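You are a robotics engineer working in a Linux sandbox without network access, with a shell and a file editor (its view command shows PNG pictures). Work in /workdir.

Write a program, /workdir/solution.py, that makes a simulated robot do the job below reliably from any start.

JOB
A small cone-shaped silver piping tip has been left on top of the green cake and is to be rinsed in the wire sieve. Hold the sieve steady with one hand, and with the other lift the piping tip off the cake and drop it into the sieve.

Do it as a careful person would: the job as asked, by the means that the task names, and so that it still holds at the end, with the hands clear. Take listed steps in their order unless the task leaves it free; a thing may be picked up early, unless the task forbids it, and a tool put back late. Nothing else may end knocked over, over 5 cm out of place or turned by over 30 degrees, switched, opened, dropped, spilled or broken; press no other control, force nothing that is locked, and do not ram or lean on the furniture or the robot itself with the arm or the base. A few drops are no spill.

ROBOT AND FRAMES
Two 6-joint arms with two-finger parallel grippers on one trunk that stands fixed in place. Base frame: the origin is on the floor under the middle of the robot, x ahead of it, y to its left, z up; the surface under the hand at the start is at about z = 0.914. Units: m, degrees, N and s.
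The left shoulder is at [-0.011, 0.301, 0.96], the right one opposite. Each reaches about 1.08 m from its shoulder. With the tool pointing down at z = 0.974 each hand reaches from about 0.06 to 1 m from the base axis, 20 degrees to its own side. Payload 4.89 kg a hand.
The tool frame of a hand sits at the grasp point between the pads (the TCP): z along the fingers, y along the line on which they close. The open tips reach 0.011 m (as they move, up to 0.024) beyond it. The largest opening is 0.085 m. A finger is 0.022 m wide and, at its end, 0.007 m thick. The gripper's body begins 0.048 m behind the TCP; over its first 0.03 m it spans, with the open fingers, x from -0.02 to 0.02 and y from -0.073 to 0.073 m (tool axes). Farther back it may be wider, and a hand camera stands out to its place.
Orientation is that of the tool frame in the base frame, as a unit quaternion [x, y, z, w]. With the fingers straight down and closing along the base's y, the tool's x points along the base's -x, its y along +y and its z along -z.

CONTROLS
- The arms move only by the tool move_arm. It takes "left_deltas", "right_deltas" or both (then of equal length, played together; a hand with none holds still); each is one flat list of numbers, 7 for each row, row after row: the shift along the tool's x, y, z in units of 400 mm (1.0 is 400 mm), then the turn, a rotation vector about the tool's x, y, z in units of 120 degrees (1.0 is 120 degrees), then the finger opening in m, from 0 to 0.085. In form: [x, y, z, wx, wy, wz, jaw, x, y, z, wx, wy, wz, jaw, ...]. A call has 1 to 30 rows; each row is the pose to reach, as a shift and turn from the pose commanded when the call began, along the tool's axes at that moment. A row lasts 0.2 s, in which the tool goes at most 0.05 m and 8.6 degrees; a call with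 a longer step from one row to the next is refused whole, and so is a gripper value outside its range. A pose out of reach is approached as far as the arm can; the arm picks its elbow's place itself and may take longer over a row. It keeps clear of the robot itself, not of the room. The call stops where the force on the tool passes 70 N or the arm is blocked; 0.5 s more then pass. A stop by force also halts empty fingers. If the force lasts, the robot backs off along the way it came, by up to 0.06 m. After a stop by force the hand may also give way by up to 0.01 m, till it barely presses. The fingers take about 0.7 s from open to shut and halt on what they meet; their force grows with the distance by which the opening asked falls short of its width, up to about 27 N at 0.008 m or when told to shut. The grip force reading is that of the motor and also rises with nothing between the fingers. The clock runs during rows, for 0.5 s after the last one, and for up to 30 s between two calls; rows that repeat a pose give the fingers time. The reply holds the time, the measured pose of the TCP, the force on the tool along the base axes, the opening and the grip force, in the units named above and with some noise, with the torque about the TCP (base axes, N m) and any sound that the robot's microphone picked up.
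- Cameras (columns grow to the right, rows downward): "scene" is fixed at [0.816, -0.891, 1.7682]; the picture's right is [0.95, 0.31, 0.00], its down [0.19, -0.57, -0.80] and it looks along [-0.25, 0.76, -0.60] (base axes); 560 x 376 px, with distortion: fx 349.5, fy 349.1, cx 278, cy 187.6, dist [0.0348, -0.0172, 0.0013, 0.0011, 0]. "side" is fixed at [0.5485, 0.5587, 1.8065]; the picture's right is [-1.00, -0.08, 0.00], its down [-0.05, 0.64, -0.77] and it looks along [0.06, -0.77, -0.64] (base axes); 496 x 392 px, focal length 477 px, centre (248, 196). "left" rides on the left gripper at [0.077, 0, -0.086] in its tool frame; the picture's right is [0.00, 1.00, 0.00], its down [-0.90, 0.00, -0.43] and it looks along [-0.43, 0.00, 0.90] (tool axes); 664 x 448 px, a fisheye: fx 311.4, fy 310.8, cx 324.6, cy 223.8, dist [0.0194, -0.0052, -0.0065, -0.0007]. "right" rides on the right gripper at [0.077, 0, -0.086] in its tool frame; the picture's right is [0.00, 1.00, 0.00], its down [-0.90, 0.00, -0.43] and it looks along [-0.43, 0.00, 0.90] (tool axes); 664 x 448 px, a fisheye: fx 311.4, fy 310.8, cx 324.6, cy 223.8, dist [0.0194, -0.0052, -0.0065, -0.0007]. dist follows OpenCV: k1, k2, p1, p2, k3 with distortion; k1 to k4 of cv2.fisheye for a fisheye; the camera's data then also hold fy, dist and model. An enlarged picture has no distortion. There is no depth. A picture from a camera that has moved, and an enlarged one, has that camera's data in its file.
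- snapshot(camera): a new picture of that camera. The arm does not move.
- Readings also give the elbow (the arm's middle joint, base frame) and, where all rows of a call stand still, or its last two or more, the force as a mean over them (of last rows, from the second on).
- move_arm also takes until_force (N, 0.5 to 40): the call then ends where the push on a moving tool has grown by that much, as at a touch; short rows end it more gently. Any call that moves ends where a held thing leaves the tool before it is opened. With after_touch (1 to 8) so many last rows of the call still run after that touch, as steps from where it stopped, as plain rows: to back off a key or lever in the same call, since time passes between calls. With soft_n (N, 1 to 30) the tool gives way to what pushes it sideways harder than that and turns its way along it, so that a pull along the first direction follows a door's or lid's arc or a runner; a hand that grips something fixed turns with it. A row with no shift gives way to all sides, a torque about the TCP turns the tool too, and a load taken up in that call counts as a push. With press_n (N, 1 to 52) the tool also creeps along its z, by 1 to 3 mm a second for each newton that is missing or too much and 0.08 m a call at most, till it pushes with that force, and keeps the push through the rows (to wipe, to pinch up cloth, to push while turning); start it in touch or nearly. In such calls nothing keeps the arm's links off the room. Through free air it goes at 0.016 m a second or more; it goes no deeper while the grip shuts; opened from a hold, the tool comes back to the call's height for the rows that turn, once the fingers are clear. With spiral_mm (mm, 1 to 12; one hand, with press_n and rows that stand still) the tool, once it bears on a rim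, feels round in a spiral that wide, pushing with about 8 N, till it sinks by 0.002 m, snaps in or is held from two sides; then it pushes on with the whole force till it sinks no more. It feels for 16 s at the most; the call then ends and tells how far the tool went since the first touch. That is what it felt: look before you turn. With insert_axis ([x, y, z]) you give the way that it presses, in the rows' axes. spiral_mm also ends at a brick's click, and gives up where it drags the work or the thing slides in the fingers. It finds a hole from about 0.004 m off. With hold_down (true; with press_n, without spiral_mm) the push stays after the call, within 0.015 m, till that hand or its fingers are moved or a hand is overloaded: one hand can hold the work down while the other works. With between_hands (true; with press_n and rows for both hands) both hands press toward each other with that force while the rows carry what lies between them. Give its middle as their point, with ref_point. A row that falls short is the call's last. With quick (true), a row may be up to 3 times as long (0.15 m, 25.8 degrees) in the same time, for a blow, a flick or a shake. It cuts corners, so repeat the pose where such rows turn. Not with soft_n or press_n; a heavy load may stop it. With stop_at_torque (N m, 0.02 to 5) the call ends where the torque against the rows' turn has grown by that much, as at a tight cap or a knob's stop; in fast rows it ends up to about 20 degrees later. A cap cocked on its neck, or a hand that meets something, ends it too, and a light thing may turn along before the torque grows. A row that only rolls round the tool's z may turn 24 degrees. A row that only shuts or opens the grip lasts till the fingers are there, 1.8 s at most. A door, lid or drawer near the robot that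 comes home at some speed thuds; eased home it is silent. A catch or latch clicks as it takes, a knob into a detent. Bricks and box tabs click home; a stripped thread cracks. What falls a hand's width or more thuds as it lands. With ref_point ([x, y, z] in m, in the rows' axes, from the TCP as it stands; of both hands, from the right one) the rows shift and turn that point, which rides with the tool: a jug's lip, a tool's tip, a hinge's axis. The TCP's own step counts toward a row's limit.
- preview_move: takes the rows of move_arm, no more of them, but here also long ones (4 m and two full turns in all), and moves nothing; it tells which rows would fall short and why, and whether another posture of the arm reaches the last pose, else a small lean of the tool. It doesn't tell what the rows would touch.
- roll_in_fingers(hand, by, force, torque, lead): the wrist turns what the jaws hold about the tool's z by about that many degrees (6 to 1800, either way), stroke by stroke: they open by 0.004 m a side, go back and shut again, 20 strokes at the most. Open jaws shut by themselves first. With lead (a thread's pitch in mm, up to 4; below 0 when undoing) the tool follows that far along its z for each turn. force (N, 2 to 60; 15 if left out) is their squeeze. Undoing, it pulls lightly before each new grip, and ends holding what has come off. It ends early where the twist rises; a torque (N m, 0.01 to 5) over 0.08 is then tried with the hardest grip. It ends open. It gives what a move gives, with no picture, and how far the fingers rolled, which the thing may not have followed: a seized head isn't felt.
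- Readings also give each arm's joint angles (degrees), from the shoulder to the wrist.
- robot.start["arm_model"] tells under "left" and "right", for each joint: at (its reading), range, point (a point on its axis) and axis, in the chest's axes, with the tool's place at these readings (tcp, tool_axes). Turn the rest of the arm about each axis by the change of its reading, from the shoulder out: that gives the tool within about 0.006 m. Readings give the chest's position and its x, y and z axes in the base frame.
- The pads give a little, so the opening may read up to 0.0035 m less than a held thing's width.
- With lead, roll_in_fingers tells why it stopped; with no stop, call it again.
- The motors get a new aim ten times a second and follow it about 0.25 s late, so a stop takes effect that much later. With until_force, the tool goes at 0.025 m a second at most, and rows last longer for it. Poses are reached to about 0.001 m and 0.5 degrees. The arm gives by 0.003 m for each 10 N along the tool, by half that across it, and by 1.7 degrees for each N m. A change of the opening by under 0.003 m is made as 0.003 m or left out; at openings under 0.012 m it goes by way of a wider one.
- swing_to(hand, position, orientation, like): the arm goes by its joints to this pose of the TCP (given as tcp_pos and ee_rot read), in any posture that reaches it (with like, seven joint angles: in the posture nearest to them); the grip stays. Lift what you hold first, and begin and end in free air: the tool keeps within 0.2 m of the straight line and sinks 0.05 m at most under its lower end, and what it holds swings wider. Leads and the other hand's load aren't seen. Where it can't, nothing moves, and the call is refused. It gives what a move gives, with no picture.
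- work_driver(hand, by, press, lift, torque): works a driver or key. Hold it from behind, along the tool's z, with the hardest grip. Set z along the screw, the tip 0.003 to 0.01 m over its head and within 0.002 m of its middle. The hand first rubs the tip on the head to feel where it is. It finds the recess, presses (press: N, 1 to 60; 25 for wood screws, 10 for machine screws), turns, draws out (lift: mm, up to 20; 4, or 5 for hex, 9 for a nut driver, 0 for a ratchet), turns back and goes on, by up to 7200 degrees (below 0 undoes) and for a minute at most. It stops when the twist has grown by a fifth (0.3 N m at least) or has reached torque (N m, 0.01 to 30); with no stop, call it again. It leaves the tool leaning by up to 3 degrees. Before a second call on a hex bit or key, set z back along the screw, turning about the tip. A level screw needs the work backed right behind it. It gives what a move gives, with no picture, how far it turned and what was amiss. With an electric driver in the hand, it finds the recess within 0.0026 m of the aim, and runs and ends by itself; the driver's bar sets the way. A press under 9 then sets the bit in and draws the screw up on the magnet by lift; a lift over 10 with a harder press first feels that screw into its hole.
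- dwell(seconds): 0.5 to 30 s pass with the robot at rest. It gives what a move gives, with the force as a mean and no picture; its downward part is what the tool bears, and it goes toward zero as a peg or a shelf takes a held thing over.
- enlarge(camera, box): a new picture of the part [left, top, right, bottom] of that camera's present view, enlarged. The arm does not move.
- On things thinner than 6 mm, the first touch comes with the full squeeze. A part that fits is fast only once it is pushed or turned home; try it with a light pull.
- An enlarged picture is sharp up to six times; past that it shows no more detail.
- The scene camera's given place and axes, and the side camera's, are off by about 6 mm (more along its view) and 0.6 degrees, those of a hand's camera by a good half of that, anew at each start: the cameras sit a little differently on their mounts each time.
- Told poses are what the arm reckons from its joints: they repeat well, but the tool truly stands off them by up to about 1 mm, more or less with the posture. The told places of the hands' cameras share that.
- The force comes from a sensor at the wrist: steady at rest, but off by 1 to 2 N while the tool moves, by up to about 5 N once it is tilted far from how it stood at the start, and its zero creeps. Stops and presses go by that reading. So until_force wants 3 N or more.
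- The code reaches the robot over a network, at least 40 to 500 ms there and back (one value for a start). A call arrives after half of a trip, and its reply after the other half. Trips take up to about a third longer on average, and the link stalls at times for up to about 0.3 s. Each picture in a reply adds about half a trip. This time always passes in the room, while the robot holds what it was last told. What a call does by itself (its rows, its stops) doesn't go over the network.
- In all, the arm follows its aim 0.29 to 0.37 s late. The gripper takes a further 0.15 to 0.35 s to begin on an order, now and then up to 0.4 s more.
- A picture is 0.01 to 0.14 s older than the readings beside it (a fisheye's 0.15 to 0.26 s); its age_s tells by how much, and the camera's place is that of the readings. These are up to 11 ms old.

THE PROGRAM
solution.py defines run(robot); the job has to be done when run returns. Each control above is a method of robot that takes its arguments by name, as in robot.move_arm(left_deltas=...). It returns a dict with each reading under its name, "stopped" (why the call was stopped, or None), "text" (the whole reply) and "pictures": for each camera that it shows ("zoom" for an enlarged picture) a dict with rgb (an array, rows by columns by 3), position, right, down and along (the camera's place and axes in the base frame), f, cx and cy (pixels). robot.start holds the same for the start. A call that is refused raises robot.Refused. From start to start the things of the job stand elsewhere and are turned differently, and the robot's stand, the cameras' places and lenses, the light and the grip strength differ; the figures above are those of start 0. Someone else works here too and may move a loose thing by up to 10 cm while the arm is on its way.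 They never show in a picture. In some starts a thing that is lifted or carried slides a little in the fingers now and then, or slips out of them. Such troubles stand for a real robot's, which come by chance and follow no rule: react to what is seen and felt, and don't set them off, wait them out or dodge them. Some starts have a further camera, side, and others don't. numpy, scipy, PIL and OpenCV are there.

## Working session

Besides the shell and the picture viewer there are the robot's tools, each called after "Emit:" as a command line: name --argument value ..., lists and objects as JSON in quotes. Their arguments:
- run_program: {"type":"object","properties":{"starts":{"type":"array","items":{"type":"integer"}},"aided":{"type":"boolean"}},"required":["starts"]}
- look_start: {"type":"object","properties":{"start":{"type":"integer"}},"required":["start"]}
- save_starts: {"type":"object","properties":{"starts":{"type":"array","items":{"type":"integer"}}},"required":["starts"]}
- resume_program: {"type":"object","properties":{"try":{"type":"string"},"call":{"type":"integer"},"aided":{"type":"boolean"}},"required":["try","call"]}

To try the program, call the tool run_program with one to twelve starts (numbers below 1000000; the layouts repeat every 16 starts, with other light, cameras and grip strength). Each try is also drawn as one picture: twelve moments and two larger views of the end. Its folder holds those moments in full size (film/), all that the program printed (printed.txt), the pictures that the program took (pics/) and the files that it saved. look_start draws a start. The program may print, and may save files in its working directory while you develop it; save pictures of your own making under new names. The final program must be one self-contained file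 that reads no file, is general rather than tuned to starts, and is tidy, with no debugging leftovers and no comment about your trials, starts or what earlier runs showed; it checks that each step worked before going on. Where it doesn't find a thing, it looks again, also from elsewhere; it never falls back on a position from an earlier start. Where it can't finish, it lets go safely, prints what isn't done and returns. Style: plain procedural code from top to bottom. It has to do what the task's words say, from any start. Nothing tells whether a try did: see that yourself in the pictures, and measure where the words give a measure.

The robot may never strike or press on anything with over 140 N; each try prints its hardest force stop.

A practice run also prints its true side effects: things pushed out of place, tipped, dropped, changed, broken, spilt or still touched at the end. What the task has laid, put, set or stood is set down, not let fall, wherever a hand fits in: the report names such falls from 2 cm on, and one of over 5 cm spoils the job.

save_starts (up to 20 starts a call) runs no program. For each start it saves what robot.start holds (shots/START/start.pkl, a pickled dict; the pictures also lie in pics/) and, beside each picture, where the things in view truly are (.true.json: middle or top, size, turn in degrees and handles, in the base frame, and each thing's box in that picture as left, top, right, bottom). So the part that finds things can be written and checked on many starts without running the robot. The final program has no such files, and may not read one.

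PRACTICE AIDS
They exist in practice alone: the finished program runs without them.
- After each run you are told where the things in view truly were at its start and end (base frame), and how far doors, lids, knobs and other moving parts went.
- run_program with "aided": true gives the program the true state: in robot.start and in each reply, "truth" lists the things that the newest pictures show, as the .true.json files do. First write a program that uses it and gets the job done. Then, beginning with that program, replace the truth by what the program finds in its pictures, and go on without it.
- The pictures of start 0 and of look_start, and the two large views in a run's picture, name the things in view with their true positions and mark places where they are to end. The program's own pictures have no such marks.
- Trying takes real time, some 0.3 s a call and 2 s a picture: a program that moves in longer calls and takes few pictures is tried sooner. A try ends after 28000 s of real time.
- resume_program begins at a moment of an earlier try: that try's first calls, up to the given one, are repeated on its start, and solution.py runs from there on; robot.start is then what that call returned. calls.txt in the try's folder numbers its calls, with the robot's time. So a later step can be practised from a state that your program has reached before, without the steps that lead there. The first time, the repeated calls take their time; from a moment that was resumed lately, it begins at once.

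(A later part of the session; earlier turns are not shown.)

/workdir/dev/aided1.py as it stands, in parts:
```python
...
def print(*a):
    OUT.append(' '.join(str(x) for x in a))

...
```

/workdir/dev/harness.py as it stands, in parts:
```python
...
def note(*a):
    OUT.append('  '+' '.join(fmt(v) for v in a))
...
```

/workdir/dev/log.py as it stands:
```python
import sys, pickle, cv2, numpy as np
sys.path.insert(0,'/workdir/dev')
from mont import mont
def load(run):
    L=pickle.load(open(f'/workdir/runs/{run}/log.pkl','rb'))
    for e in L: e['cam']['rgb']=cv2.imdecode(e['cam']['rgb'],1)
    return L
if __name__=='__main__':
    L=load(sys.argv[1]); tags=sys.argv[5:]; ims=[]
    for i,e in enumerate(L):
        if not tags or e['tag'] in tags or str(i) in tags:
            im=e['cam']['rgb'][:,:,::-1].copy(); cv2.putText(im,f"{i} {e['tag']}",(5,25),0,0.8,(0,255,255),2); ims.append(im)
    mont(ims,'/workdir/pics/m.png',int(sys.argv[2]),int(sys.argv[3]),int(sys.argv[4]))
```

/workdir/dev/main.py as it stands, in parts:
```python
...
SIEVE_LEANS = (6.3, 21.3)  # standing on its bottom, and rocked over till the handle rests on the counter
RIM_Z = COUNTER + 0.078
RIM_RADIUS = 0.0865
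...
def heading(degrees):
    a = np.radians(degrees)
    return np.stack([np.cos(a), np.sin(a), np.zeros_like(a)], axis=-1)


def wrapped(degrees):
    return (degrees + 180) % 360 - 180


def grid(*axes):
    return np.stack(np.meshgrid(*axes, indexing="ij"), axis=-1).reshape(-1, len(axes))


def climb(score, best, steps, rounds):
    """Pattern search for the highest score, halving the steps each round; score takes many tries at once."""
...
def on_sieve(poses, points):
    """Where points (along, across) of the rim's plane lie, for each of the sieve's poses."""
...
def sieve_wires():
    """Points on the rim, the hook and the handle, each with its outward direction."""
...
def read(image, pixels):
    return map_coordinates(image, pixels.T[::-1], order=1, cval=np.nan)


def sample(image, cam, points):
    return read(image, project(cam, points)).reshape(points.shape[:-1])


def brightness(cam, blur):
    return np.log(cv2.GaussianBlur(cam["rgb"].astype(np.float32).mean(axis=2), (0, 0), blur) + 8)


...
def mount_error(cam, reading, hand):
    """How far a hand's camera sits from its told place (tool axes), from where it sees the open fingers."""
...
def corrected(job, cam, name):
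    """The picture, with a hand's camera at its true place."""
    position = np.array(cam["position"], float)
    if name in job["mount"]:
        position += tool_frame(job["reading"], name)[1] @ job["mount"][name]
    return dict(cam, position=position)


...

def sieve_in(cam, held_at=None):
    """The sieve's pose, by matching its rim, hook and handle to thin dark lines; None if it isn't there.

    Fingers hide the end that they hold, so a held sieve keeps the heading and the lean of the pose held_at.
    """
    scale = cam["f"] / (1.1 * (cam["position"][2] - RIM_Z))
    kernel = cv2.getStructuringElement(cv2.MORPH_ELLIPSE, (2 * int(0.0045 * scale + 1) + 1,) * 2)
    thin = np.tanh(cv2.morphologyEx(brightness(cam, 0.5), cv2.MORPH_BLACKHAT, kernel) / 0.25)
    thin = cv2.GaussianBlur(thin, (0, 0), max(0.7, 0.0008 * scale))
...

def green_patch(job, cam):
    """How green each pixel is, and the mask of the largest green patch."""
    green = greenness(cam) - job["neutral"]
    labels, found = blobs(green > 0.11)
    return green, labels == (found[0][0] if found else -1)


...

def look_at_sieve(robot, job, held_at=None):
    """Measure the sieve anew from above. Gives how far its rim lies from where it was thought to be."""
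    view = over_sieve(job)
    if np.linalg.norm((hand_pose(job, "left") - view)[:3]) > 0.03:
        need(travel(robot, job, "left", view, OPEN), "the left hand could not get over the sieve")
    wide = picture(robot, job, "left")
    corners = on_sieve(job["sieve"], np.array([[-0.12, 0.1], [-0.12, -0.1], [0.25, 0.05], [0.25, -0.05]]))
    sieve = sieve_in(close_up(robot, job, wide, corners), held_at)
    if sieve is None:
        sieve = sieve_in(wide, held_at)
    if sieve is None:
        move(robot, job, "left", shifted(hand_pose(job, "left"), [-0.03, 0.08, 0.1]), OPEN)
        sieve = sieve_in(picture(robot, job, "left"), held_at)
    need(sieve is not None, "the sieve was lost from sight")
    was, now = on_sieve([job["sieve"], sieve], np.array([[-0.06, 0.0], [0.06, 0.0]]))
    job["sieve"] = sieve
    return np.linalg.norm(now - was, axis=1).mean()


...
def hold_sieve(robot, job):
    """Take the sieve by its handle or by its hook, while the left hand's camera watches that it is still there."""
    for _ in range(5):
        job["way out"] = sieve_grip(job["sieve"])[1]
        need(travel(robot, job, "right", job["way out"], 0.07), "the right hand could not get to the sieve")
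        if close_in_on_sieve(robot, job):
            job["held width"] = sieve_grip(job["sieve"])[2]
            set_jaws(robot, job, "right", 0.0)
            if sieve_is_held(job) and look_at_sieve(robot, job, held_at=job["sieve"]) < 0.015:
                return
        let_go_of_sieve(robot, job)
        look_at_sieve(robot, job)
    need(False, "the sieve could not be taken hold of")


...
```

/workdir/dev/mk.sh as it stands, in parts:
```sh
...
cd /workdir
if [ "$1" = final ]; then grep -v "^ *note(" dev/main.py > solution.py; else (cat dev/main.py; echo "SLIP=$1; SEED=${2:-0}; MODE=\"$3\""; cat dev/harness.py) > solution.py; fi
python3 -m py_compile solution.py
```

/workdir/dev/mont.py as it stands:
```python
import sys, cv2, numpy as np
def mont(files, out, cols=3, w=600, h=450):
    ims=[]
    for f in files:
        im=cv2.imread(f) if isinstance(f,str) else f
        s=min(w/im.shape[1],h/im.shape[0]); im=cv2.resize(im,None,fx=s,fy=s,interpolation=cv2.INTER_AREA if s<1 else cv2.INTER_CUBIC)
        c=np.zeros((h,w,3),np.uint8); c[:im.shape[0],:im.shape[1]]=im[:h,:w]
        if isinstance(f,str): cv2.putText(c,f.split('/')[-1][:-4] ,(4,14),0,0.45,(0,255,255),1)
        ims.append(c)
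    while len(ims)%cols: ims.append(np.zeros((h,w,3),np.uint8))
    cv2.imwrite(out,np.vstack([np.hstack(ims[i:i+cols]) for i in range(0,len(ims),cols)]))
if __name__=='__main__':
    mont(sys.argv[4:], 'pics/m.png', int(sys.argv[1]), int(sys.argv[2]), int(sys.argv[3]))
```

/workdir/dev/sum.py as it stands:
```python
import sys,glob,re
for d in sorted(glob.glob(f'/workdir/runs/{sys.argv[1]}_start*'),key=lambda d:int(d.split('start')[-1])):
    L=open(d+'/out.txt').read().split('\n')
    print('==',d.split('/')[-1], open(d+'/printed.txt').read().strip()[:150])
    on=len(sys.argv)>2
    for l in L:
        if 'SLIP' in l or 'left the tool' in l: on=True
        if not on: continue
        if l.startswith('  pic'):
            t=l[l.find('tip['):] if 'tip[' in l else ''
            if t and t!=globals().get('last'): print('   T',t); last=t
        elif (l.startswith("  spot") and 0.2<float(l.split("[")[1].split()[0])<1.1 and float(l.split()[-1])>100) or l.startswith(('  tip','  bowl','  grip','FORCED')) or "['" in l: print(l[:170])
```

```bash
cd /workdir && cut -c1-190 runs/015_start37/out.txt | grep -v "pic.*left:" | sed 's/ tip\[.*//' 
```

```text
  pic 0 right:run/run/find_sieve eve[0.469, -0.136, 0.96]y89.0t0
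  sieve [0.466 -0.1985 89.25 6.3] 0.4823
4.6 l find_cake [0.4693, 0.1261, 1.452] w0.0853 
  cake [0.8338 0.1013 0] 0.955
  travel right [0.4639 -0.3622 1.091 89.25 45] 0.02 0 0.02
9.4 r <genexpr> [0.4639, -0.3623, 1.0918] w0.0705 
  travel left [0.4718 -0.1386 1.177 -0.75 90] 0.02 0 0.02
12.7 l <genexpr> [0.4718, -0.1392, 1.1775] w0.0853 
  pic 3 zoom:hold_sieve/close_in_on_sieve/look_at_sieve eve[0.469, -0.136, 0.96]y89.0t0
  sieve [0.469 -0.198 89.5 6.3] 0.5836
17.5 r close_in_on_sieve [0.4676, -0.3441, 1.0632] w0.0705 
  pic 5 zoom:hold_sieve/close_in_on_sieve/look_at_sieve eve[0.474, -0.028, 0.953]y89.0t15
  sieve [0.4705 -0.08 106.2 21.3] 0.3365
21.4 r let_go_of_sieve [0.4676, -0.3441, 1.0632] w0.0705 
23.0 r let_go_of_sieve [0.464, -0.3622, 1.0916] w0.0705 
  travel left [0.4585 -0.021 1.177 16.25 90] 0.02 0 0.02
24.9 l <genexpr> [0.4586, -0.021, 1.1768] w0.0853 
  pic 7 zoom:run/hold_sieve/look_at_sieve eve[0.474, -0.028, 0.953]y89.0t15
  sieve [0.4715 -0.0805 88.25 21.3] 0.482
  travel right [0.4667 -0.2375 1.126 88.25 45] 0.02 0 0.02
29.7 r <genexpr> [0.4667, -0.2379, 1.1256] w0.0705 
  pic 9 zoom:hold_sieve/close_in_on_sieve/look_at_sieve eve[0.474, -0.028, 0.953]y89.0t15
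  sieve [0.4715 -0.08 88.25 21.3] 0.4548
34.6 r close_in_on_sieve [0.4676, -0.2197, 1.0979] w0.0705 
  pic 11 zoom:hold_sieve/close_in_on_sieve/look_at_sieve eve[0.474, -0.028, 0.953]y89.0t15
  sieve [0.471 -0.08 88 21.3] 0.4478
39.4 r close_in_on_sieve [0.4659, -0.2022, 1.07] w0.0705 
  pic 13 zoom:hold_sieve/close_in_on_sieve/look_at_sieve eve[0.474, -0.028, 0.953]y89.0t15
  sieve [0.471 -0.08 88 21.3] 0.4441
44.1 r close_in_on_sieve [0.4675, -0.1869, 1.0456] w0.0705 
  pic 15 zoom:hold_sieve/close_in_on_sieve/look_at_sieve eve[0.474, -0.028, 0.953]y89.0t15
  sieve [0.4825 -0.0915 96.75 6.3] 0.2941
48.1 r let_go_of_sieve [0.4675, -0.1869, 1.0457] w0.0705 
50.1 r let_go_of_sieve [0.467, -0.2373, 1.1261] w0.0705 
  pic 17 zoom:run/hold_sieve/look_at_sieve eve[0.474, -0.028, 0.953]y89.0t15
  sieve [0.4715 -0.08 88.25 21.3] 0.4502
  travel right [0.4667 -0.237 1.126 88.25 45] 0.02 0 0.02
54.2 r <genexpr> [0.4671, -0.2372, 1.1261] w0.0705 
  pic 19 zoom:hold_sieve/close_in_on_sieve/look_at_sieve eve[0.474, -0.028, 0.953]y89.0t15
  sieve [0.4715 -0.08 88.25 21.3] 0.4525
59.4 r close_in_on_sieve [0.4674, -0.2198, 1.0981] w0.0705 
  pic 21 zoom:hold_sieve/close_in_on_sieve/look_at_sieve eve[0.474, -0.028, 0.953]y89.0t15
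  sieve [0.471 -0.08 88 21.3] 0.4463
64.3 r close_in_on_sieve [0.4661, -0.2014, 1.07] w0.0705 
  pic 23 zoom:hold_sieve/close_in_on_sieve/look_at_sieve eve[0.474, -0.028, 0.953]y89.0t15
  sieve [0.4715 -0.08 88.25 21.3] 0.4398
69.7 r close_in_on_sieve [0.4679, -0.1867, 1.0461] w0.0705 
  pic 25 zoom:hold_sieve/close_in_on_sieve/look_at_sieve eve[0.474, -0.028, 0.953]y89.0t15
  sieve [0.482 -0.091 96.75 6.3] 0.2979
73.8 r let_go_of_sieve [0.4679, -0.1867, 1.0461] w0.0705 
75.8 r let_go_of_sieve [0.4673, -0.2376, 1.1261] w0.0705 
  pic 27 zoom:run/hold_sieve/look_at_sieve eve[0.474, -0.028, 0.953]y89.0t15
  sieve [0.4715 -0.08 88.25 21.3] 0.4552
  travel right [0.4667 -0.237 1.126 88.25 45] 0.02 0 0.02
80.0 r <genexpr> [0.4663, -0.2374, 1.1262] w0.0705 
  pic 29 zoom:hold_sieve/close_in_on_sieve/look_at_sieve eve[0.474, -0.028, 0.953]y89.0t15
  sieve [0.4715 -0.08 88.25 21.3] 0.4511
85.1 r close_in_on_sieve [0.4676, -0.2191, 1.0976] w0.0705 
  pic 31 zoom:hold_sieve/close_in_on_sieve/look_at_sieve eve[0.474, -0.028, 0.953]y89.0t15
  sieve [0.471 -0.08 88 21.3] 0.4502
90.2 r close_in_on_sieve [0.4668, -0.2019, 1.07] w0.0705 
  pic 33 zoom:hold_sieve/close_in_on_sieve/look_at_sieve eve[0.474, -0.028, 0.953]y89.0t15
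  sieve [0.471 -0.08 88 21.3] 0.4442
95.4 r close_in_on_sieve [0.4677, -0.1875, 1.0459] w0.0705 
  pic 35 zoom:hold_sieve/close_in_on_sieve/look_at_sieve eve[0.474, -0.028, 0.953]y89.0t15
  sieve [0.4825 -0.0915 97 6.3] 0.2976
99.5 r let_go_of_sieve [0.4677, -0.1876, 1.0459] w0.0705 
101.5 r let_go_of_sieve [0.4658, -0.237, 1.126] w0.0705 
  pic 37 zoom:run/hold_sieve/look_at_sieve eve[0.474, -0.028, 0.953]y89.0t15
  sieve [0.471 -0.08 88 21.3] 0.4543
  travel right [0.4655 -0.237 1.126 88 45] 0.02 0 0.02
106.0 r <genexpr> [0.4658, -0.237, 1.126] w0.0705 
  pic 39 zoom:hold_sieve/close_in_on_sieve/look_at_sieve eve[0.474, -0.028, 0.953]y89.0t15
  sieve [0.4715 -0.08 88.25 21.3] 0.4489
111.6 r close_in_on_sieve [0.4675, -0.2196, 1.0977] w0.0705 
  pic 41 zoom:hold_sieve/close_in_on_sieve/look_at_sieve eve[0.474, -0.028, 0.953]y89.0t15
  sieve [0.471 -0.08 88 21.3] 0.4456
117.4 r close_in_on_sieve [0.4665, -0.2021, 1.0702] w0.0705 
  pic 43 zoom:hold_sieve/close_in_on_sieve/look_at_sieve eve[0.474, -0.028, 0.953]y89.0t15
  sieve [0.4715 -0.08 88.25 21.3] 0.4433
123.9 r close_in_on_sieve [0.4685, -0.1871, 1.0458] w0.0705 
  pic 45 zoom:hold_sieve/close_in_on_sieve/look_at_sieve eve[0.474, -0.028, 0.953]y89.0t15
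  sieve [0.4825 -0.0915 96.75 6.3] 0.2993
129.1 r let_go_of_sieve [0.4684, -0.1871, 1.0458] w0.0705 
131.1 r let_go_of_sieve [0.4648, -0.2369, 1.1257] w0.0705 
  pic 47 zoom:run/hold_sieve/look_at_sieve eve[0.474, -0.028, 0.953]y89.0t15
  sieve [0.4715 -0.08 88.25 21.3] 0.4486
```

```bash
cd /workdir && python3 dev/sum.py 015 all | awk '/== 015_start32/,/== 015_start34/'
```

```text
== 015_start32 Done: the piping tip lies in the sieve.
   T tip[0.819, 0.083, 1.218]y45.0t0
  tip [0.8139 0.0843 1.197] None 0.6354
  grip [0.8117 0.0843 1.226 0 45] 0.055
  tip [0.8169 0.0833 1.197] None 0.5573
  grip [0.8147 0.0833 1.226 0 45] 0.055
   T tip[0.915, 0.074, 1.218]y43.0t0
  tip [0.8879 0.0759 1.197] None 0.2861 [0.7958 0.0614 1.197] 121.5 0.1838
  bowl 0
  spot scene [0.9184 0.0776 1.197] 1046
  spot left [0.8941 0.0774 1.197] 504.5
  spot left [0.9417 0.097 1.197] 154.9
  spot side [1.048 -0.237 0.914] 2378
  spot side [0.8577 -0.68 0.914] 2712
  spot side [1.028 -0.7217 0.914] 416.8
  tip [0.9087 0.076 1.197] None 0.4646 [0.9521 0.0871 1.197] 83 0.2404
  grip [0.9066 0.076 1.226 0 45] 0.055
  tip [0.9117 0.0745 1.197] None 0.4152 [0.9213 0.1 1.197] 38.5 0.2757
  tip [0.9119 0.0743 1.197] None 0.433 [0.922 0.1008 1.197] 38.5 0.2771
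  grip [0.9097 0.0743 1.226 0 45] 0.055
  tip [0.9124 0.0743 1.197] None 0.3669 [0.9044 0.0778 1.197] -155.5 0.1784
   T tip[0.475, -0.252, 0.939]y-23.0t6
  bowl 876.8
  bowl 893
== 015_start33 Done: the piping tip lies in the sieve.
   T tip[0.859, 0.109, 1.218]y-2.0t0
  tip [0.8508 0.1116 1.197] None 0.6479
  grip [0.8486 0.1116 1.226 0 45] 0.055
  tip [0.8543 0.1098 1.197] None 0.5432 [0.8598 0.1123 1.197] 3 0.2932
  grip [0.8521 0.1098 1.226 0 45] 0.055
   T tip[0.911, 0.101, 1.218]y-8.0t0
  tip [0.9033 0.1025 1.197] None 0.4923 [0.8777 0.1158 1.197] -60 0.2085
  bowl 0
  spot scene [0.9226 0.0987 1.197] 1390
  spot left [0.957 0.098 1.197] 120.7
  tip [0.902 0.1034 1.197] None 0.6323
  grip [0.8998 0.1034 1.226 0 45] 0.055
  tip [0.9055 0.1016 1.197] None 0.5396 [0.91 0.1089 1.197] 23 0.2876
  grip [0.9033 0.1016 1.226 0 45] 0.055
  tip [0.906 0.1019 1.197] None 0.4336 [0.911 0.1051 1.197] 6.5 0.2451
   T tip[0.465, -0.112, 0.93]y-140.0t89
  bowl 1231
   T tip[0.465, -0.112, 0.93]y-141.0t89
  bowl 1233
== 015_start34 Done: the piping tip lies in the sieve.
```

```bash
cd /workdir && python3 dev/log.py 015_start37 3 600 450 5 7 13 14 15 25
```

```text
(no output)
```

View /workdir/pics/m.png

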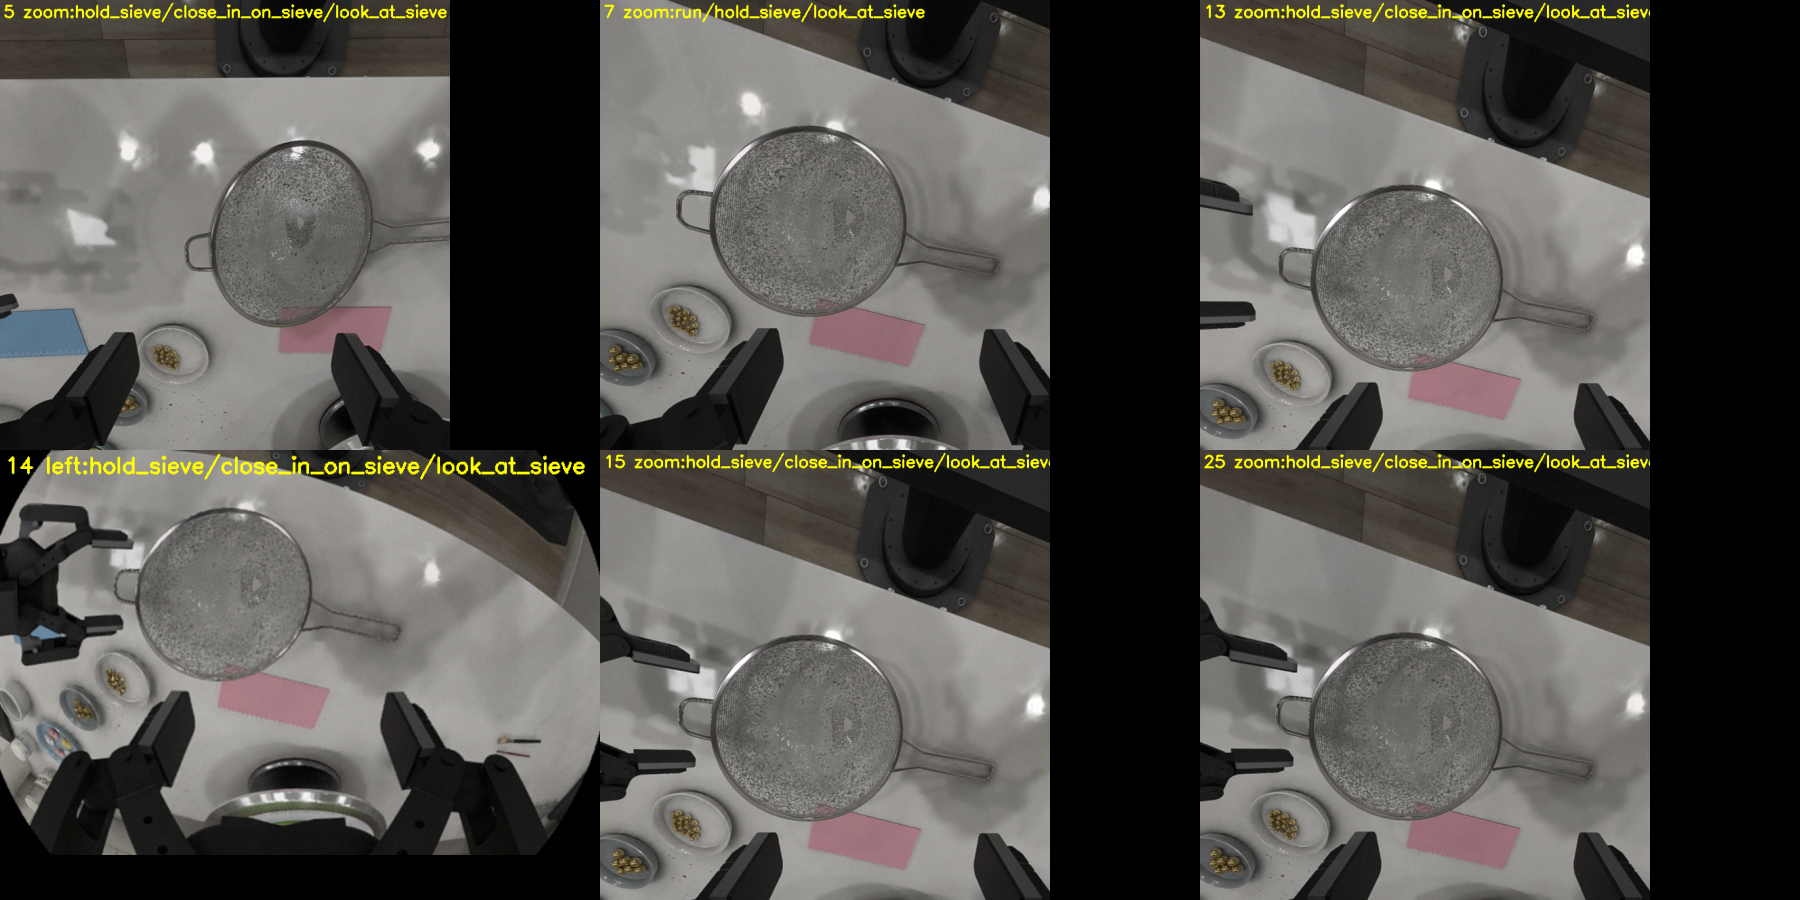

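```bash
cd /workdir && cp dev/main.py dev/main_v015.py && python3 - <<'E'
p='dev/main.py'
s=open(p).read()
old=s[s.index("def sieve_in("):s.index("def green_patch(")]
new='''def rim_places(thin, cam):
    """The three places (x, y) where thin lines look most like the sieve's rim."""
    xs, ys = np.arange(0.15, 0.95, 0.003), np.arange(-0.75, 0.75, 0.003)
    from_above = np.nan_to_num(sample(thin, cam, grid(xs, ys, [RIM_Z]))).reshape(len(xs), len(ys))
    dx, dy = np.mgrid[-35:36, -35:36] * 0.003
    radius, sector = np.hypot(dx, dy), np.degrees(np.arctan2(dy, dx)) % 360 // 30
    arcs = []
    for k in range(12):
        on, beside = ((sector == k) & (abs(radius - r) < 0.005) for r in (RIM_RADIUS - 0.002, RIM_RADIUS + 0.011))
        arcs.append(cv2.filter2D(from_above, -1, on / on.sum() - beside / beside.sum()))
    rims = np.sort(arcs, axis=0)[1:8].mean(axis=0)
    places = []
    for _ in range(3):
        i, j = np.unravel_index(np.argmax(rims), rims.shape)
        rims[max(0, i - 15):i + 16, max(0, j - 15):j + 16] = -1
        places.append((xs[i], ys[j]))
    return places


def sieve_in(cam, last=None, held=False):
    """The sieve's pose, by matching its rim, hook and handle to thin dark lines; None if it isn't there.

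    The pose in which it was last seen is tried too. Fingers hide the end that they hold, so a held sieve
    keeps that pose's heading and lean.
    """
    scale = cam["f"] / (1.1 * (cam["position"][2] - RIM_Z))
    kernel = cv2.getStructuringElement(cv2.MORPH_ELLIPSE, (2 * int(0.0045 * scale + 1) + 1,) * 2)
    thin = np.tanh(cv2.morphologyEx(brightness(cam, 0.5), cv2.MORPH_BLACKHAT, kernel) / 0.25)
    thin = cv2.GaussianBlur(thin, (0, 0), max(0.7, 0.0008 * scale))
    wires = sieve_wires()

    def score(poses, weights=(0.45, 0.1, 0.45)):
        total = 0
        for (points, outward), weight in zip(wires, weights):
            on, beside = (sample(thin, cam, on_sieve(poses, at)) for at in (points, points + 0.006 * outward))
            total = total + weight * np.nan_to_num(on - beside).mean(axis=1)
        return total

    turns, leans = (last[2:3], last[3:]) if held else (np.arange(-180, 180, 15), SIEVE_LEANS)
    far, near = np.arange(-0.021, 0.022, 0.003), (-0.003, 0.0, 0.003)
    guesses = [] if last is None else [last]
    for x, y in rim_places(thin, cam):
        for lean in leans:
            tries = []
            for turn in turns:
                rims = grid(x + far, y + far, [turn], [lean])
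                rim = rims[np.argmax(score(rims, weights=[1.0]))]
                tries += list(rim + grid(near, near, [0] if held else np.arange(-7.5, 7.5, 2.5), [0]))
            guesses.append(tries[np.argmax(score(tries))])
    pose, value = max((climb(score, guess, [0.002, 0.002, not held, 0], 3) for guess in guesses), key=lambda fit: fit[1])
    note('sieve', pose, value)
    return pose if value > 0.25 else None


'''
s=s.replace(old,new)
def rep(a,b):
    global s
    assert s.count(a)==1,(a,s.count(a))
    s=s.replace(a,b)
rep('''def look_at_sieve(robot, job, held_at=None):''','''def look_at_sieve(robot, job, held=False):''')
rep('''corners), held_at)''','''corners), job["sieve"], held)''')
rep('''sieve_in(wide, held_at)''','''sieve_in(wide, job["sieve"], held)''')
rep('''"left"), held_at)''','''"left"), job["sieve"], held)''')
rep('''held_at=job["sieve"])''','''held=True)''')
open(p,'w').write(s)
E
nproc
cat > dev/t17.py <<'E'
import sys,glob,re,os,time
os.environ['OMP_NUM_THREADS']='1'; os.environ['OPENBLAS_NUM_THREADS']='1'
sys.path.insert(0,'/workdir/dev')
import numpy as np, cv2
cv2.setNumThreads(1)
import main as M, main_v015 as O
from log import load
from multiprocessing import Pool
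vals=[]
M.note=O.note=lambda *a: vals.append(a)
def work(d):
    out=[]
    try: L=load(os.path.basename(d))
    except Exception: return out
    for i,e in enumerate(L):
        if (e['tag'].startswith('zoom') and e['tag'].endswith('look_at_sieve') or e['tag'].endswith('find_sieve')) and e['read']['right_grip_width']>0.05 and 'sieve' in e['truth']:
            t=e['truth']['sieve']; c=dict(e['cam'],position=np.array(e['cam']['position']))
            tilt=t['tilt']>7
            tr=np.array(t['centre'])-(0.052 if tilt else 0.062)*M.heading(t['yaw'])
            r=[]
            for X in (O,M):
                t0=time.process_time(); X.sieve_in(c); p,v=vals[-1][1:]
                r.append((np.linalg.norm(p[:2]-tr[:2]),abs(M.wrapped(p[2]-t['yaw'])),(p[3]>10)!=tilt,v,time.process_time()-t0))
            out.append((os.path.basename(d),i,e['tag'][-14:],tilt,r))
    return out
if __name__=='__main__':
    D=sorted(sum((glob.glob(f'/workdir/runs/{p}_start*') for p in sys.argv[1:]),[]))
    with Pool(os.cpu_count()) as P: R=sum(P.map(work,D,1),[])
    bad=lambda r: r[0]>0.012 or r[1]>4 or r[2] or r[3]<0.3
    for x in R:
        if bad(x[4][0]) or bad(x[4][1]): print(x[:4],[np.round(r,3).tolist() for r in x[4]])
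    for k in (0,1): print(len(R),'bad',sum(bad(x[4][k]) for x in R),'t',np.mean([x[4][k][4] for x in R]),'minv',np.sort([x[4][k][3] for x in R])[:6])
E
time python3 dev/t17.py 013 015
```

```text
2
('013_start13', 3, '/look_at_sieve', True) [[0.007, 1.25, 0.0, 0.428, 1.671], [0.009, 1.5, 1.0, 0.369, 0.964]]
('013_start13', 5, '/look_at_sieve', True) [[0.009, 1.5, 1.0, 0.376, 1.695], [0.009, 1.5, 1.0, 0.376, 1.016]]
('013_start13', 9, '/look_at_sieve', True) [[0.009, 1.5, 1.0, 0.372, 1.801], [0.009, 1.5, 1.0, 0.372, 1.053]]
('013_start13', 28, '/look_at_sieve', True) [[0.007, 1.0, 0.0, 0.437, 1.786], [0.008, 2.0, 1.0, 0.376, 1.163]]
('013_start3', 26, '/look_at_sieve', True) [[0.007, 1.75, 1.0, 0.361, 2.583], [0.004, 0.25, 0.0, 0.394, 1.571]]
('015_start29', 3, '/look_at_sieve', False) [[0.008, 3.5, 1.0, 0.447, 1.766], [0.008, 3.5, 1.0, 0.447, 0.971]]
('015_start29', 5, '/look_at_sieve', False) [[0.009, 3.25, 1.0, 0.446, 1.73], [0.009, 3.25, 1.0, 0.446, 0.96]]
('015_start29', 7, '/look_at_sieve', False) [[0.008, 3.0, 1.0, 0.448, 1.663], [0.008, 3.0, 1.0, 0.448, 0.97]]
('015_start37', 7, '/look_at_sieve', True) [[0.019, 7.75, 1.0, 0.316, 1.699], [0.005, 0.75, 0.0, 0.455, 0.9]]
('015_start37', 9, '/look_at_sieve', True) [[0.019, 8.0, 1.0, 0.305, 1.626], [0.005, 0.75, 0.0, 0.419, 0.91]]
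('015_start37', 13, '/look_at_sieve', True) [[0.018, 8.0, 1.0, 0.304, 1.592], [0.005, 0.75, 0.0, 0.407, 0.877]]
('015_start37', 15, '/look_at_sieve', True) [[0.019, 8.0, 1.0, 0.307, 1.596], [0.005, 1.0, 0.0, 0.406, 0.867]]
('015_start37', 17, '/look_at_sieve', True) [[0.018, 7.75, 1.0, 0.307, 1.598], [0.005, 0.75, 0.0, 0.417, 0.884]]
('015_start37', 21, '/look_at_sieve', True) [[0.018, 8.0, 1.0, 0.306, 1.669], [0.005, 1.0, 0.0, 0.414, 0.959]]
('015_start37', 25, '/look_at_sieve', True) [[0.018, 7.75, 1.0, 0.308, 1.664], [0.005, 1.0, 0.0, 0.406, 0.942]]
('015_start37', 31, '/look_at_sieve', True) [[0.018, 7.75, 1.0, 0.31, 1.789], [0.005, 0.75, 0.0, 0.416, 0.937]]
('015_start37', 33, '/look_at_sieve', True) [[0.019, 8.0, 1.0, 0.302, 1.716], [0.005, 1.0, 0.0, 0.408, 0.938]]
('015_start37', 35, '/look_at_sieve', True) [[0.018, 8.0, 1.0, 0.31, 1.727], [0.005, 1.0, 0.0, 0.407, 1.021]]
('015_start37', 43, '/look_at_sieve', True) [[0.018, 7.75, 1.0, 0.301, 1.756], [0.005, 0.75, 0.0, 0.406, 0.957]]
('015_start37', 45, '/look_at_sieve', True) [[0.018, 8.0, 1.0, 0.309, 1.783], [0.005, 1.0, 0.0, 0.412, 0.937]]
('015_start37', 47, '/look_at_sieve', True) [[0.019, 8.0, 1.0, 0.302, 1.725], [0.005, 0.75, 0.0, 0.416, 0.842]]
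('015_start38', 3, '/look_at_sieve', False) [[0.003, 0.25, 0.0, 0.382, 1.634], [0.007, 3.5, 1.0, 0.367, 0.906]]
('015_start38', 5, '/look_at_sieve', False) [[0.003, 0.25, 0.0, 0.369, 1.594], [0.007, 3.25, 1.0, 0.353, 0.886]]
('015_start38', 7, '/look_at_sieve', False) [[0.003, 0.25, 0.0, 0.369, 1.635], [0.007, 3.25, 1.0, 0.357, 0.883]]
('015_start38', 26, '/look_at_sieve', False) [[0.002, 0.5, 0.0, 0.374, 1.622], [0.007, 3.75, 1.0, 0.355, 0.899]]
114 bad 19 t 1.820160300385965 minv [0.30112547 0.30160403 0.30164498 0.30390522 0.30513525 0.3055291 ]
114 bad 11 t 1.014629880578947 minv [0.34866652 0.35338673 0.35489434 0.35677093 0.3673828  0.3678158 ]
real	2m54.217s
user	4m56.478s
sys	0m31.844s
```

```bash
cd /workdir && for r in 015_start29 015_start38 013_start13 013_start3; do echo $r; grep -E "^  sieve|close_in_on_sieve \[|hold_sieve \[" runs/$r/out.txt | cut -c1-110; done; python3 dev/log.py 015_start29 3 600 450 0 3 9
```

```text
015_start29
  sieve [0.49 -0.2195 97.75 6.3] 0.575
  sieve [0.493 -0.222 98.5 6.3] 0.6709
17.8 r close_in_on_sieve [0.5143, -0.3667, 1.063] w0.0703 
  sieve [0.493 -0.2225 98.5 6.3] 0.6658
22.6 r close_in_on_sieve [0.5121, -0.3496, 1.0358] w0.0703 
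  sieve [0.493 -0.2225 98.5 6.3] 0.66
27.2 r close_in_on_sieve [0.5096, -0.3354, 1.0116] w0.0703 
  sieve [0.493 -0.2225 98.5 6.3] 0.665
31.9 r hold_sieve [0.5097, -0.3355, 1.0118] w0.0333 
  sieve [0.4935 -0.2225 98.5 6.3] 0.6363
  sieve [0.4955 -0.2215 98.75 6.3] 0.6822
015_start38
  sieve [0.529 -0.126 87.75 6.3] 0.4528
  sieve [0.53 -0.1245 87.5 6.3] 0.6314
17.3 r close_in_on_sieve [0.5235, -0.271, 1.0635] w0.07 
  sieve [0.53 -0.1245 87.5 6.3] 0.6011
22.4 r close_in_on_sieve [0.5249, -0.2531, 1.0354] w0.07 
  sieve [0.53 -0.1245 87.5 6.3] 0.5942
27.2 r close_in_on_sieve [0.5239, -0.2381, 1.0114] w0.07 
  sieve [0.53 -0.1245 87.5 6.3] 0.5961
32.1 r hold_sieve [0.524, -0.238, 1.0115] w0.034 
  sieve [0.5305 -0.1245 87.5 6.3] 0.5561
  sieve [0.53 -0.1245 87.25 6.3] 0.6229
013_start13
  sieve [0.4805 -0.2015 97.25 21.3] 0.53
  sieve [0.4855 -0.197 97.5 21.3] 0.6317
30.4 r close_in_on_sieve [0.5039, -0.335, 1.0977] w0.07 
  sieve [0.4855 -0.197 97.5 21.3] 0.6378
35.6 r close_in_on_sieve [0.5014, -0.3182, 1.0704] w0.0704 
  sieve [0.4855 -0.197 97.5 21.3] 0.6314
40.4 r close_in_on_sieve [0.4993, -0.3031, 1.0459] w0.07 
  sieve [0.4855 -0.1975 97.5 21.3] 0.623
45.9 r hold_sieve [0.4995, -0.3031, 1.0458] w0.0337 
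  sieve [0.4865 -0.197 98 21.3] 0.6427
  sieve [0.485 -0.1965 97.75 21.3] 0.6434
013_start3
  sieve [0.5205 0.0155 99 21.3] 0.5347
  sieve [0.523 0.0175 99.25 21.3] 0.6816
35.8 r close_in_on_sieve [0.545, -0.1207, 1.0984] w0.0706 
  sieve [0.5235 0.018 99.5 21.3] 0.658
43.0 r close_in_on_sieve [0.5442, -0.1024, 1.0698] w0.0706 
  sieve [0.523 0.0175 99.25 21.3] 0.6603
48.9 r close_in_on_sieve [0.5406, -0.0885, 1.0462] w0.0706 
  sieve [0.5235 0.0175 99.5 21.3] 0.6462
55.9 r hold_sieve [0.5406, -0.0885, 1.0462] w0.0331 
  sieve [0.5235 0.0175 99.5 21.3] 0.6295
  sieve [0.518 0.018 98 21.3] 0.6032
```

View /workdir/pics/m.png

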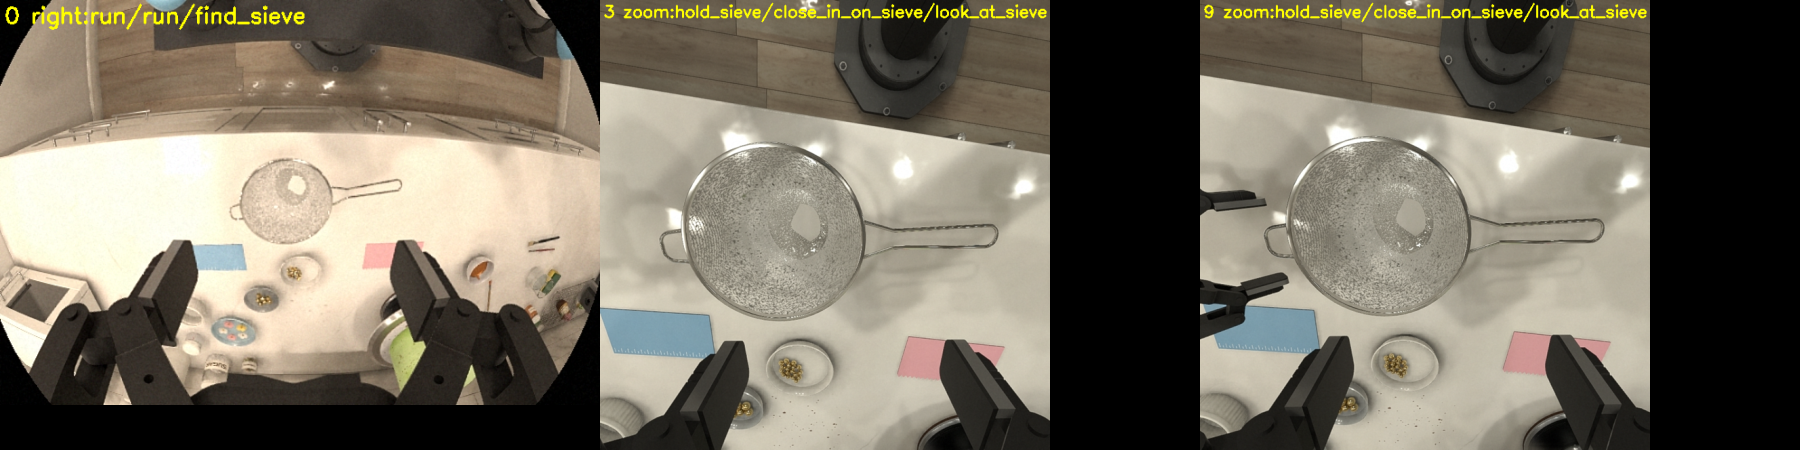

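```bash
cd /workdir && cat > dev/t17.py <<'E'
import sys,glob,re,os,time
os.environ['OMP_NUM_THREADS']='1'; os.environ['OPENBLAS_NUM_THREADS']='1'
sys.path.insert(0,'/workdir/dev')
import numpy as np, cv2
cv2.setNumThreads(1)
import main as M
from log import load
from multiprocessing import Pool
vals=[]
M.note=lambda *a: vals.append(a)
_climb=M.climb; fits=[]
def climb(*a):
    r=_climb(*a); fits.append(r); return r
M.climb=climb
def work(d):
    out=[]
    try: L=load(os.path.basename(d))
    except Exception: return out
    mount={}
    for e in L:
        h=e['tag'].split(':')[0]
        if h in('left','right') and h not in mount and e['read'][h+'_grip_width']>0.083: mount[h]=M.mount_error(e['cam'],e['read'],h)
    n=0
    for i,e in enumerate(L):
        if (e['tag'].startswith('zoom') and e['tag'].endswith('look_at_sieve') or e['tag'].endswith('find_sieve')) and e['read']['right_grip_width']>0.05 and 'sieve' in e['truth']:
            if i in (5,7) and 'start37' not in d: continue
            t=e['truth']['sieve']; h='right' if e['tag'].startswith('right') else 'left'
            c=M.corrected(dict(mount=mount,reading=e['read']),e['cam'],h)
            tilt=t['tilt']>7
            tr=np.array(t['centre'])-(0.052 if tilt else 0.062)*M.heading(t['yaw'])
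            fits.clear(); M.sieve_in(c); p,v=vals[-1][1:]
            wrong=max(f[1] for f in fits if (f[0][3]>10)!=tilt)
            out.append((os.path.basename(d),i,e['tag'][-14:],tilt,(np.linalg.norm(p[:2]-tr[:2]),abs(M.wrapped(p[2]-t['yaw'])),(p[3]>10)!=tilt,v,v-wrong)))
    return out
if __name__=='__main__':
    D=sorted(sum((glob.glob(f'/workdir/runs/{p}_start*') for p in sys.argv[1:]),[]))
    with Pool(os.cpu_count()) as P: R=sum(P.map(work,D,1),[])
    bad=lambda r: r[0]>0.01 or r[1]>3 or r[2] or r[3]<0.35 or r[4]<0.1
    for x in R:
        if bad(x[4]): print(x[:4],np.round(x[4],3).tolist())
    print(len(R),'bad',sum(bad(x[4]) for x in R),'minv',np.sort([x[4][3] for x in R])[:6], 'margin',np.percentile([x[4][4] for x in R],[0,5,25,50]))
E
time python3 dev/t17.py 009 010 011 012 013 014 015
```

```text
('011_start9', 0, 'run/find_sieve', True) [0.58, 120.5, 0.0, 0.13, 0.001]
('011_start9', 1, 'run/find_sieve', True) [0.024, 8.5, 1.0, 0.232, 0.0]
('011_start9', 2, 'run/find_sieve', True) [0.005, 0.75, 0.0, 0.258, 0.047]
('013_start8', 0, 'run/find_sieve', True) [0.003, 0.75, 0.0, 0.384, 0.091]
225 bad 4 minv [0.13042165 0.23227091 0.25795877 0.384108   0.3848298  0.40252674] margin [0.         0.11718513 0.19021386 0.22739036]
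real	2m4.987s
user	3m44.150s
sys	0m11.277s
```

```bash
cd /workdir && python3 dev/log.py 011_start9 2 800 540 0 1 2 5; grep -E "^  sieve" runs/011_start9/out.txt runs/00*_start9/out.txt | head -30
```

```text
runs/011_start9/out.txt:  sieve [0.951 0.255 -145.8 21.3] 0.1559
runs/011_start9/out.txt:  sieve [0.8745 0.753 31 6.3] 0.1166
runs/011_start9/out.txt:  sieve [0.531 -0.1755 92.25 21.3] 0.2567
runs/011_start9/out.txt:  sieve [0.5325 -0.1765 93.25 21.3] 0.5649
runs/011_start9/out.txt:  sieve [0.5325 -0.1765 93.25 21.3] 0.5619
runs/011_start9/out.txt:  sieve [0.5325 -0.1765 93.25 21.3] 0.5553
runs/011_start9/out.txt:  sieve [0.5325 -0.1765 93.25 21.3] 0.5443
runs/011_start9/out.txt:  sieve [0.5325 -0.1765 93 21.3] 0.5383
runs/011_start9/out.txt:  sieve [0.532 -0.176 92.75 21.3] 0.5503
runs/007_start9/out.txt:  sieve [0.537 -0.1965 93.25] 0.4246
runs/007_start9/out.txt:  sieve [0.5385 -0.1995 93.75] 0.6496
runs/007_start9/out.txt:  sieve [0.539 -0.1995 94] 0.6378
runs/007_start9/out.txt:  sieve [0.5385 -0.1995 93.75] 0.6061
runs/009_start9/out.txt:  sieve [0.537 -0.1965 93.25 6.3] 0.4069
runs/009_start9/out.txt:  sieve [0.5385 -0.1995 93.75 6.3] 0.6484
runs/009_start9/out.txt:  sieve [0.5385 -0.1995 93.75 6.3] 0.6505
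runs/009_start9/out.txt:  sieve [0.5385 -0.2 93.75 6.3] 0.6396
runs/009_start9/out.txt:  sieve [0.539 -0.2 94 6.3] 0.6354
runs/009_start9/out.txt:  sieve [0.5385 -0.2 93.5 6.3] 0.6183
```

View /workdir/pics/m.png

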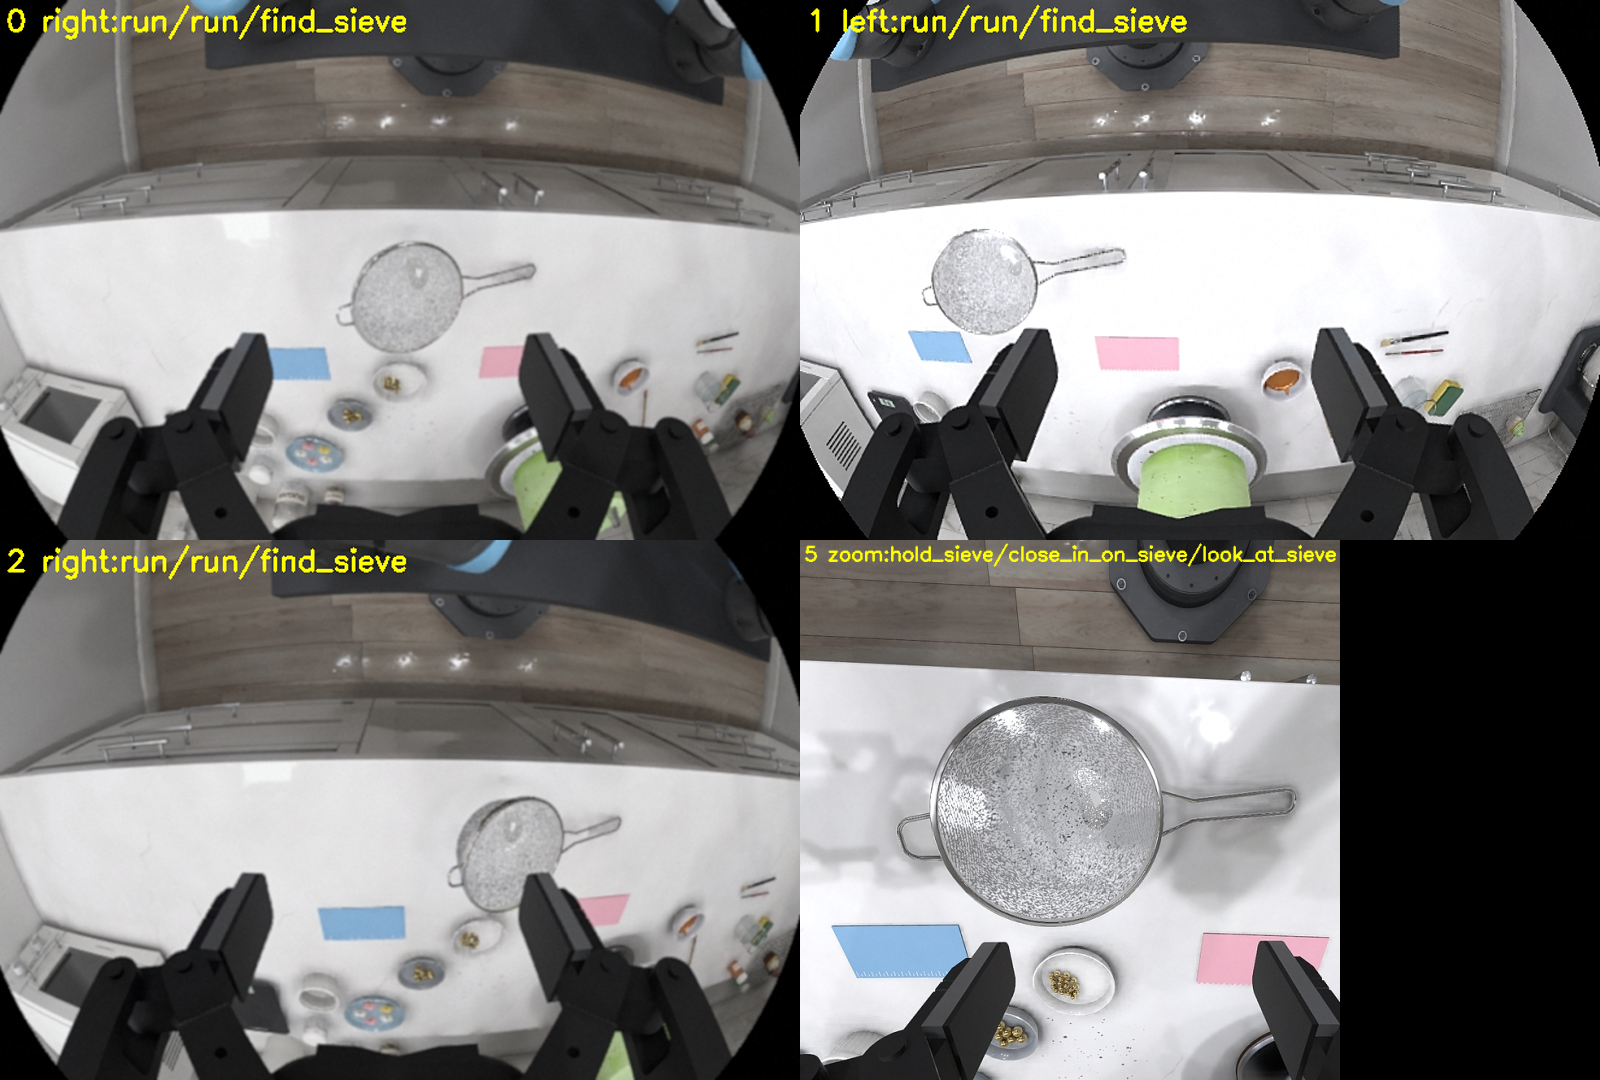

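```bash
cd /workdir && grep -E "pic .*zoom.*tip_near|^  tip" runs/015_start32/out.txt | cut -c1-90; python3 dev/log.py 015_start32 4 450 400 $(grep -E "pic .*zoom.*tip_near" runs/015_start32/out.txt | awk '{print $2}' | tr '\n' ' ')
```

```text
  pic 18 zoom:find_tip_on_cake/tip_on_cake/tip_near eve[0.476, -0.314, 0.96]y-95.0t0 tip[0
  tip [0.8139 0.0843 1.197] None 0.6354
  pic 20 zoom:pick_tip/line_up_with_tip/tip_near eve[0.476, -0.314, 0.96]y-95.0t0 tip[0.81
  tip [0.8169 0.0833 1.197] None 0.5573
  pic 22 zoom:pick_tip/tip_is_still_at/tip_near eve[0.476, -0.314, 0.96]y-95.0t0 tip[0.915
  tip [0.8879 0.0759 1.197] None 0.2861 [0.7958 0.0614 1.197] 121.5 0.1838
  pic 30 zoom:find_fallen_tip/tip_on_cake/tip_near eve[0.476, -0.314, 0.96]y-95.0t0 tip[0.
  tip [0.9087 0.076 1.197] None 0.4646 [0.9521 0.0871 1.197] 83 0.2404
  pic 32 zoom:pick_tip/line_up_with_tip/tip_near eve[0.476, -0.314, 0.96]y-95.0t0 tip[0.91
  tip [0.9117 0.0745 1.197] None 0.4152 [0.9213 0.1 1.197] 38.5 0.2757
  pic 33 zoom:pick_tip/line_up_with_tip/tip_near eve[0.476, -0.314, 0.96]y-95.0t0 tip[0.91
  tip [0.9119 0.0743 1.197] None 0.433 [0.922 0.1008 1.197] 38.5 0.2771
  pic 35 zoom:pick_tip/tip_is_still_at/tip_near eve[0.476, -0.314, 0.96]y-95.0t0 tip[0.915
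  tip [0.9124 0.0743 1.197] None 0.3669 [0.9044 0.0778 1.197] -155.5 0.1784
```

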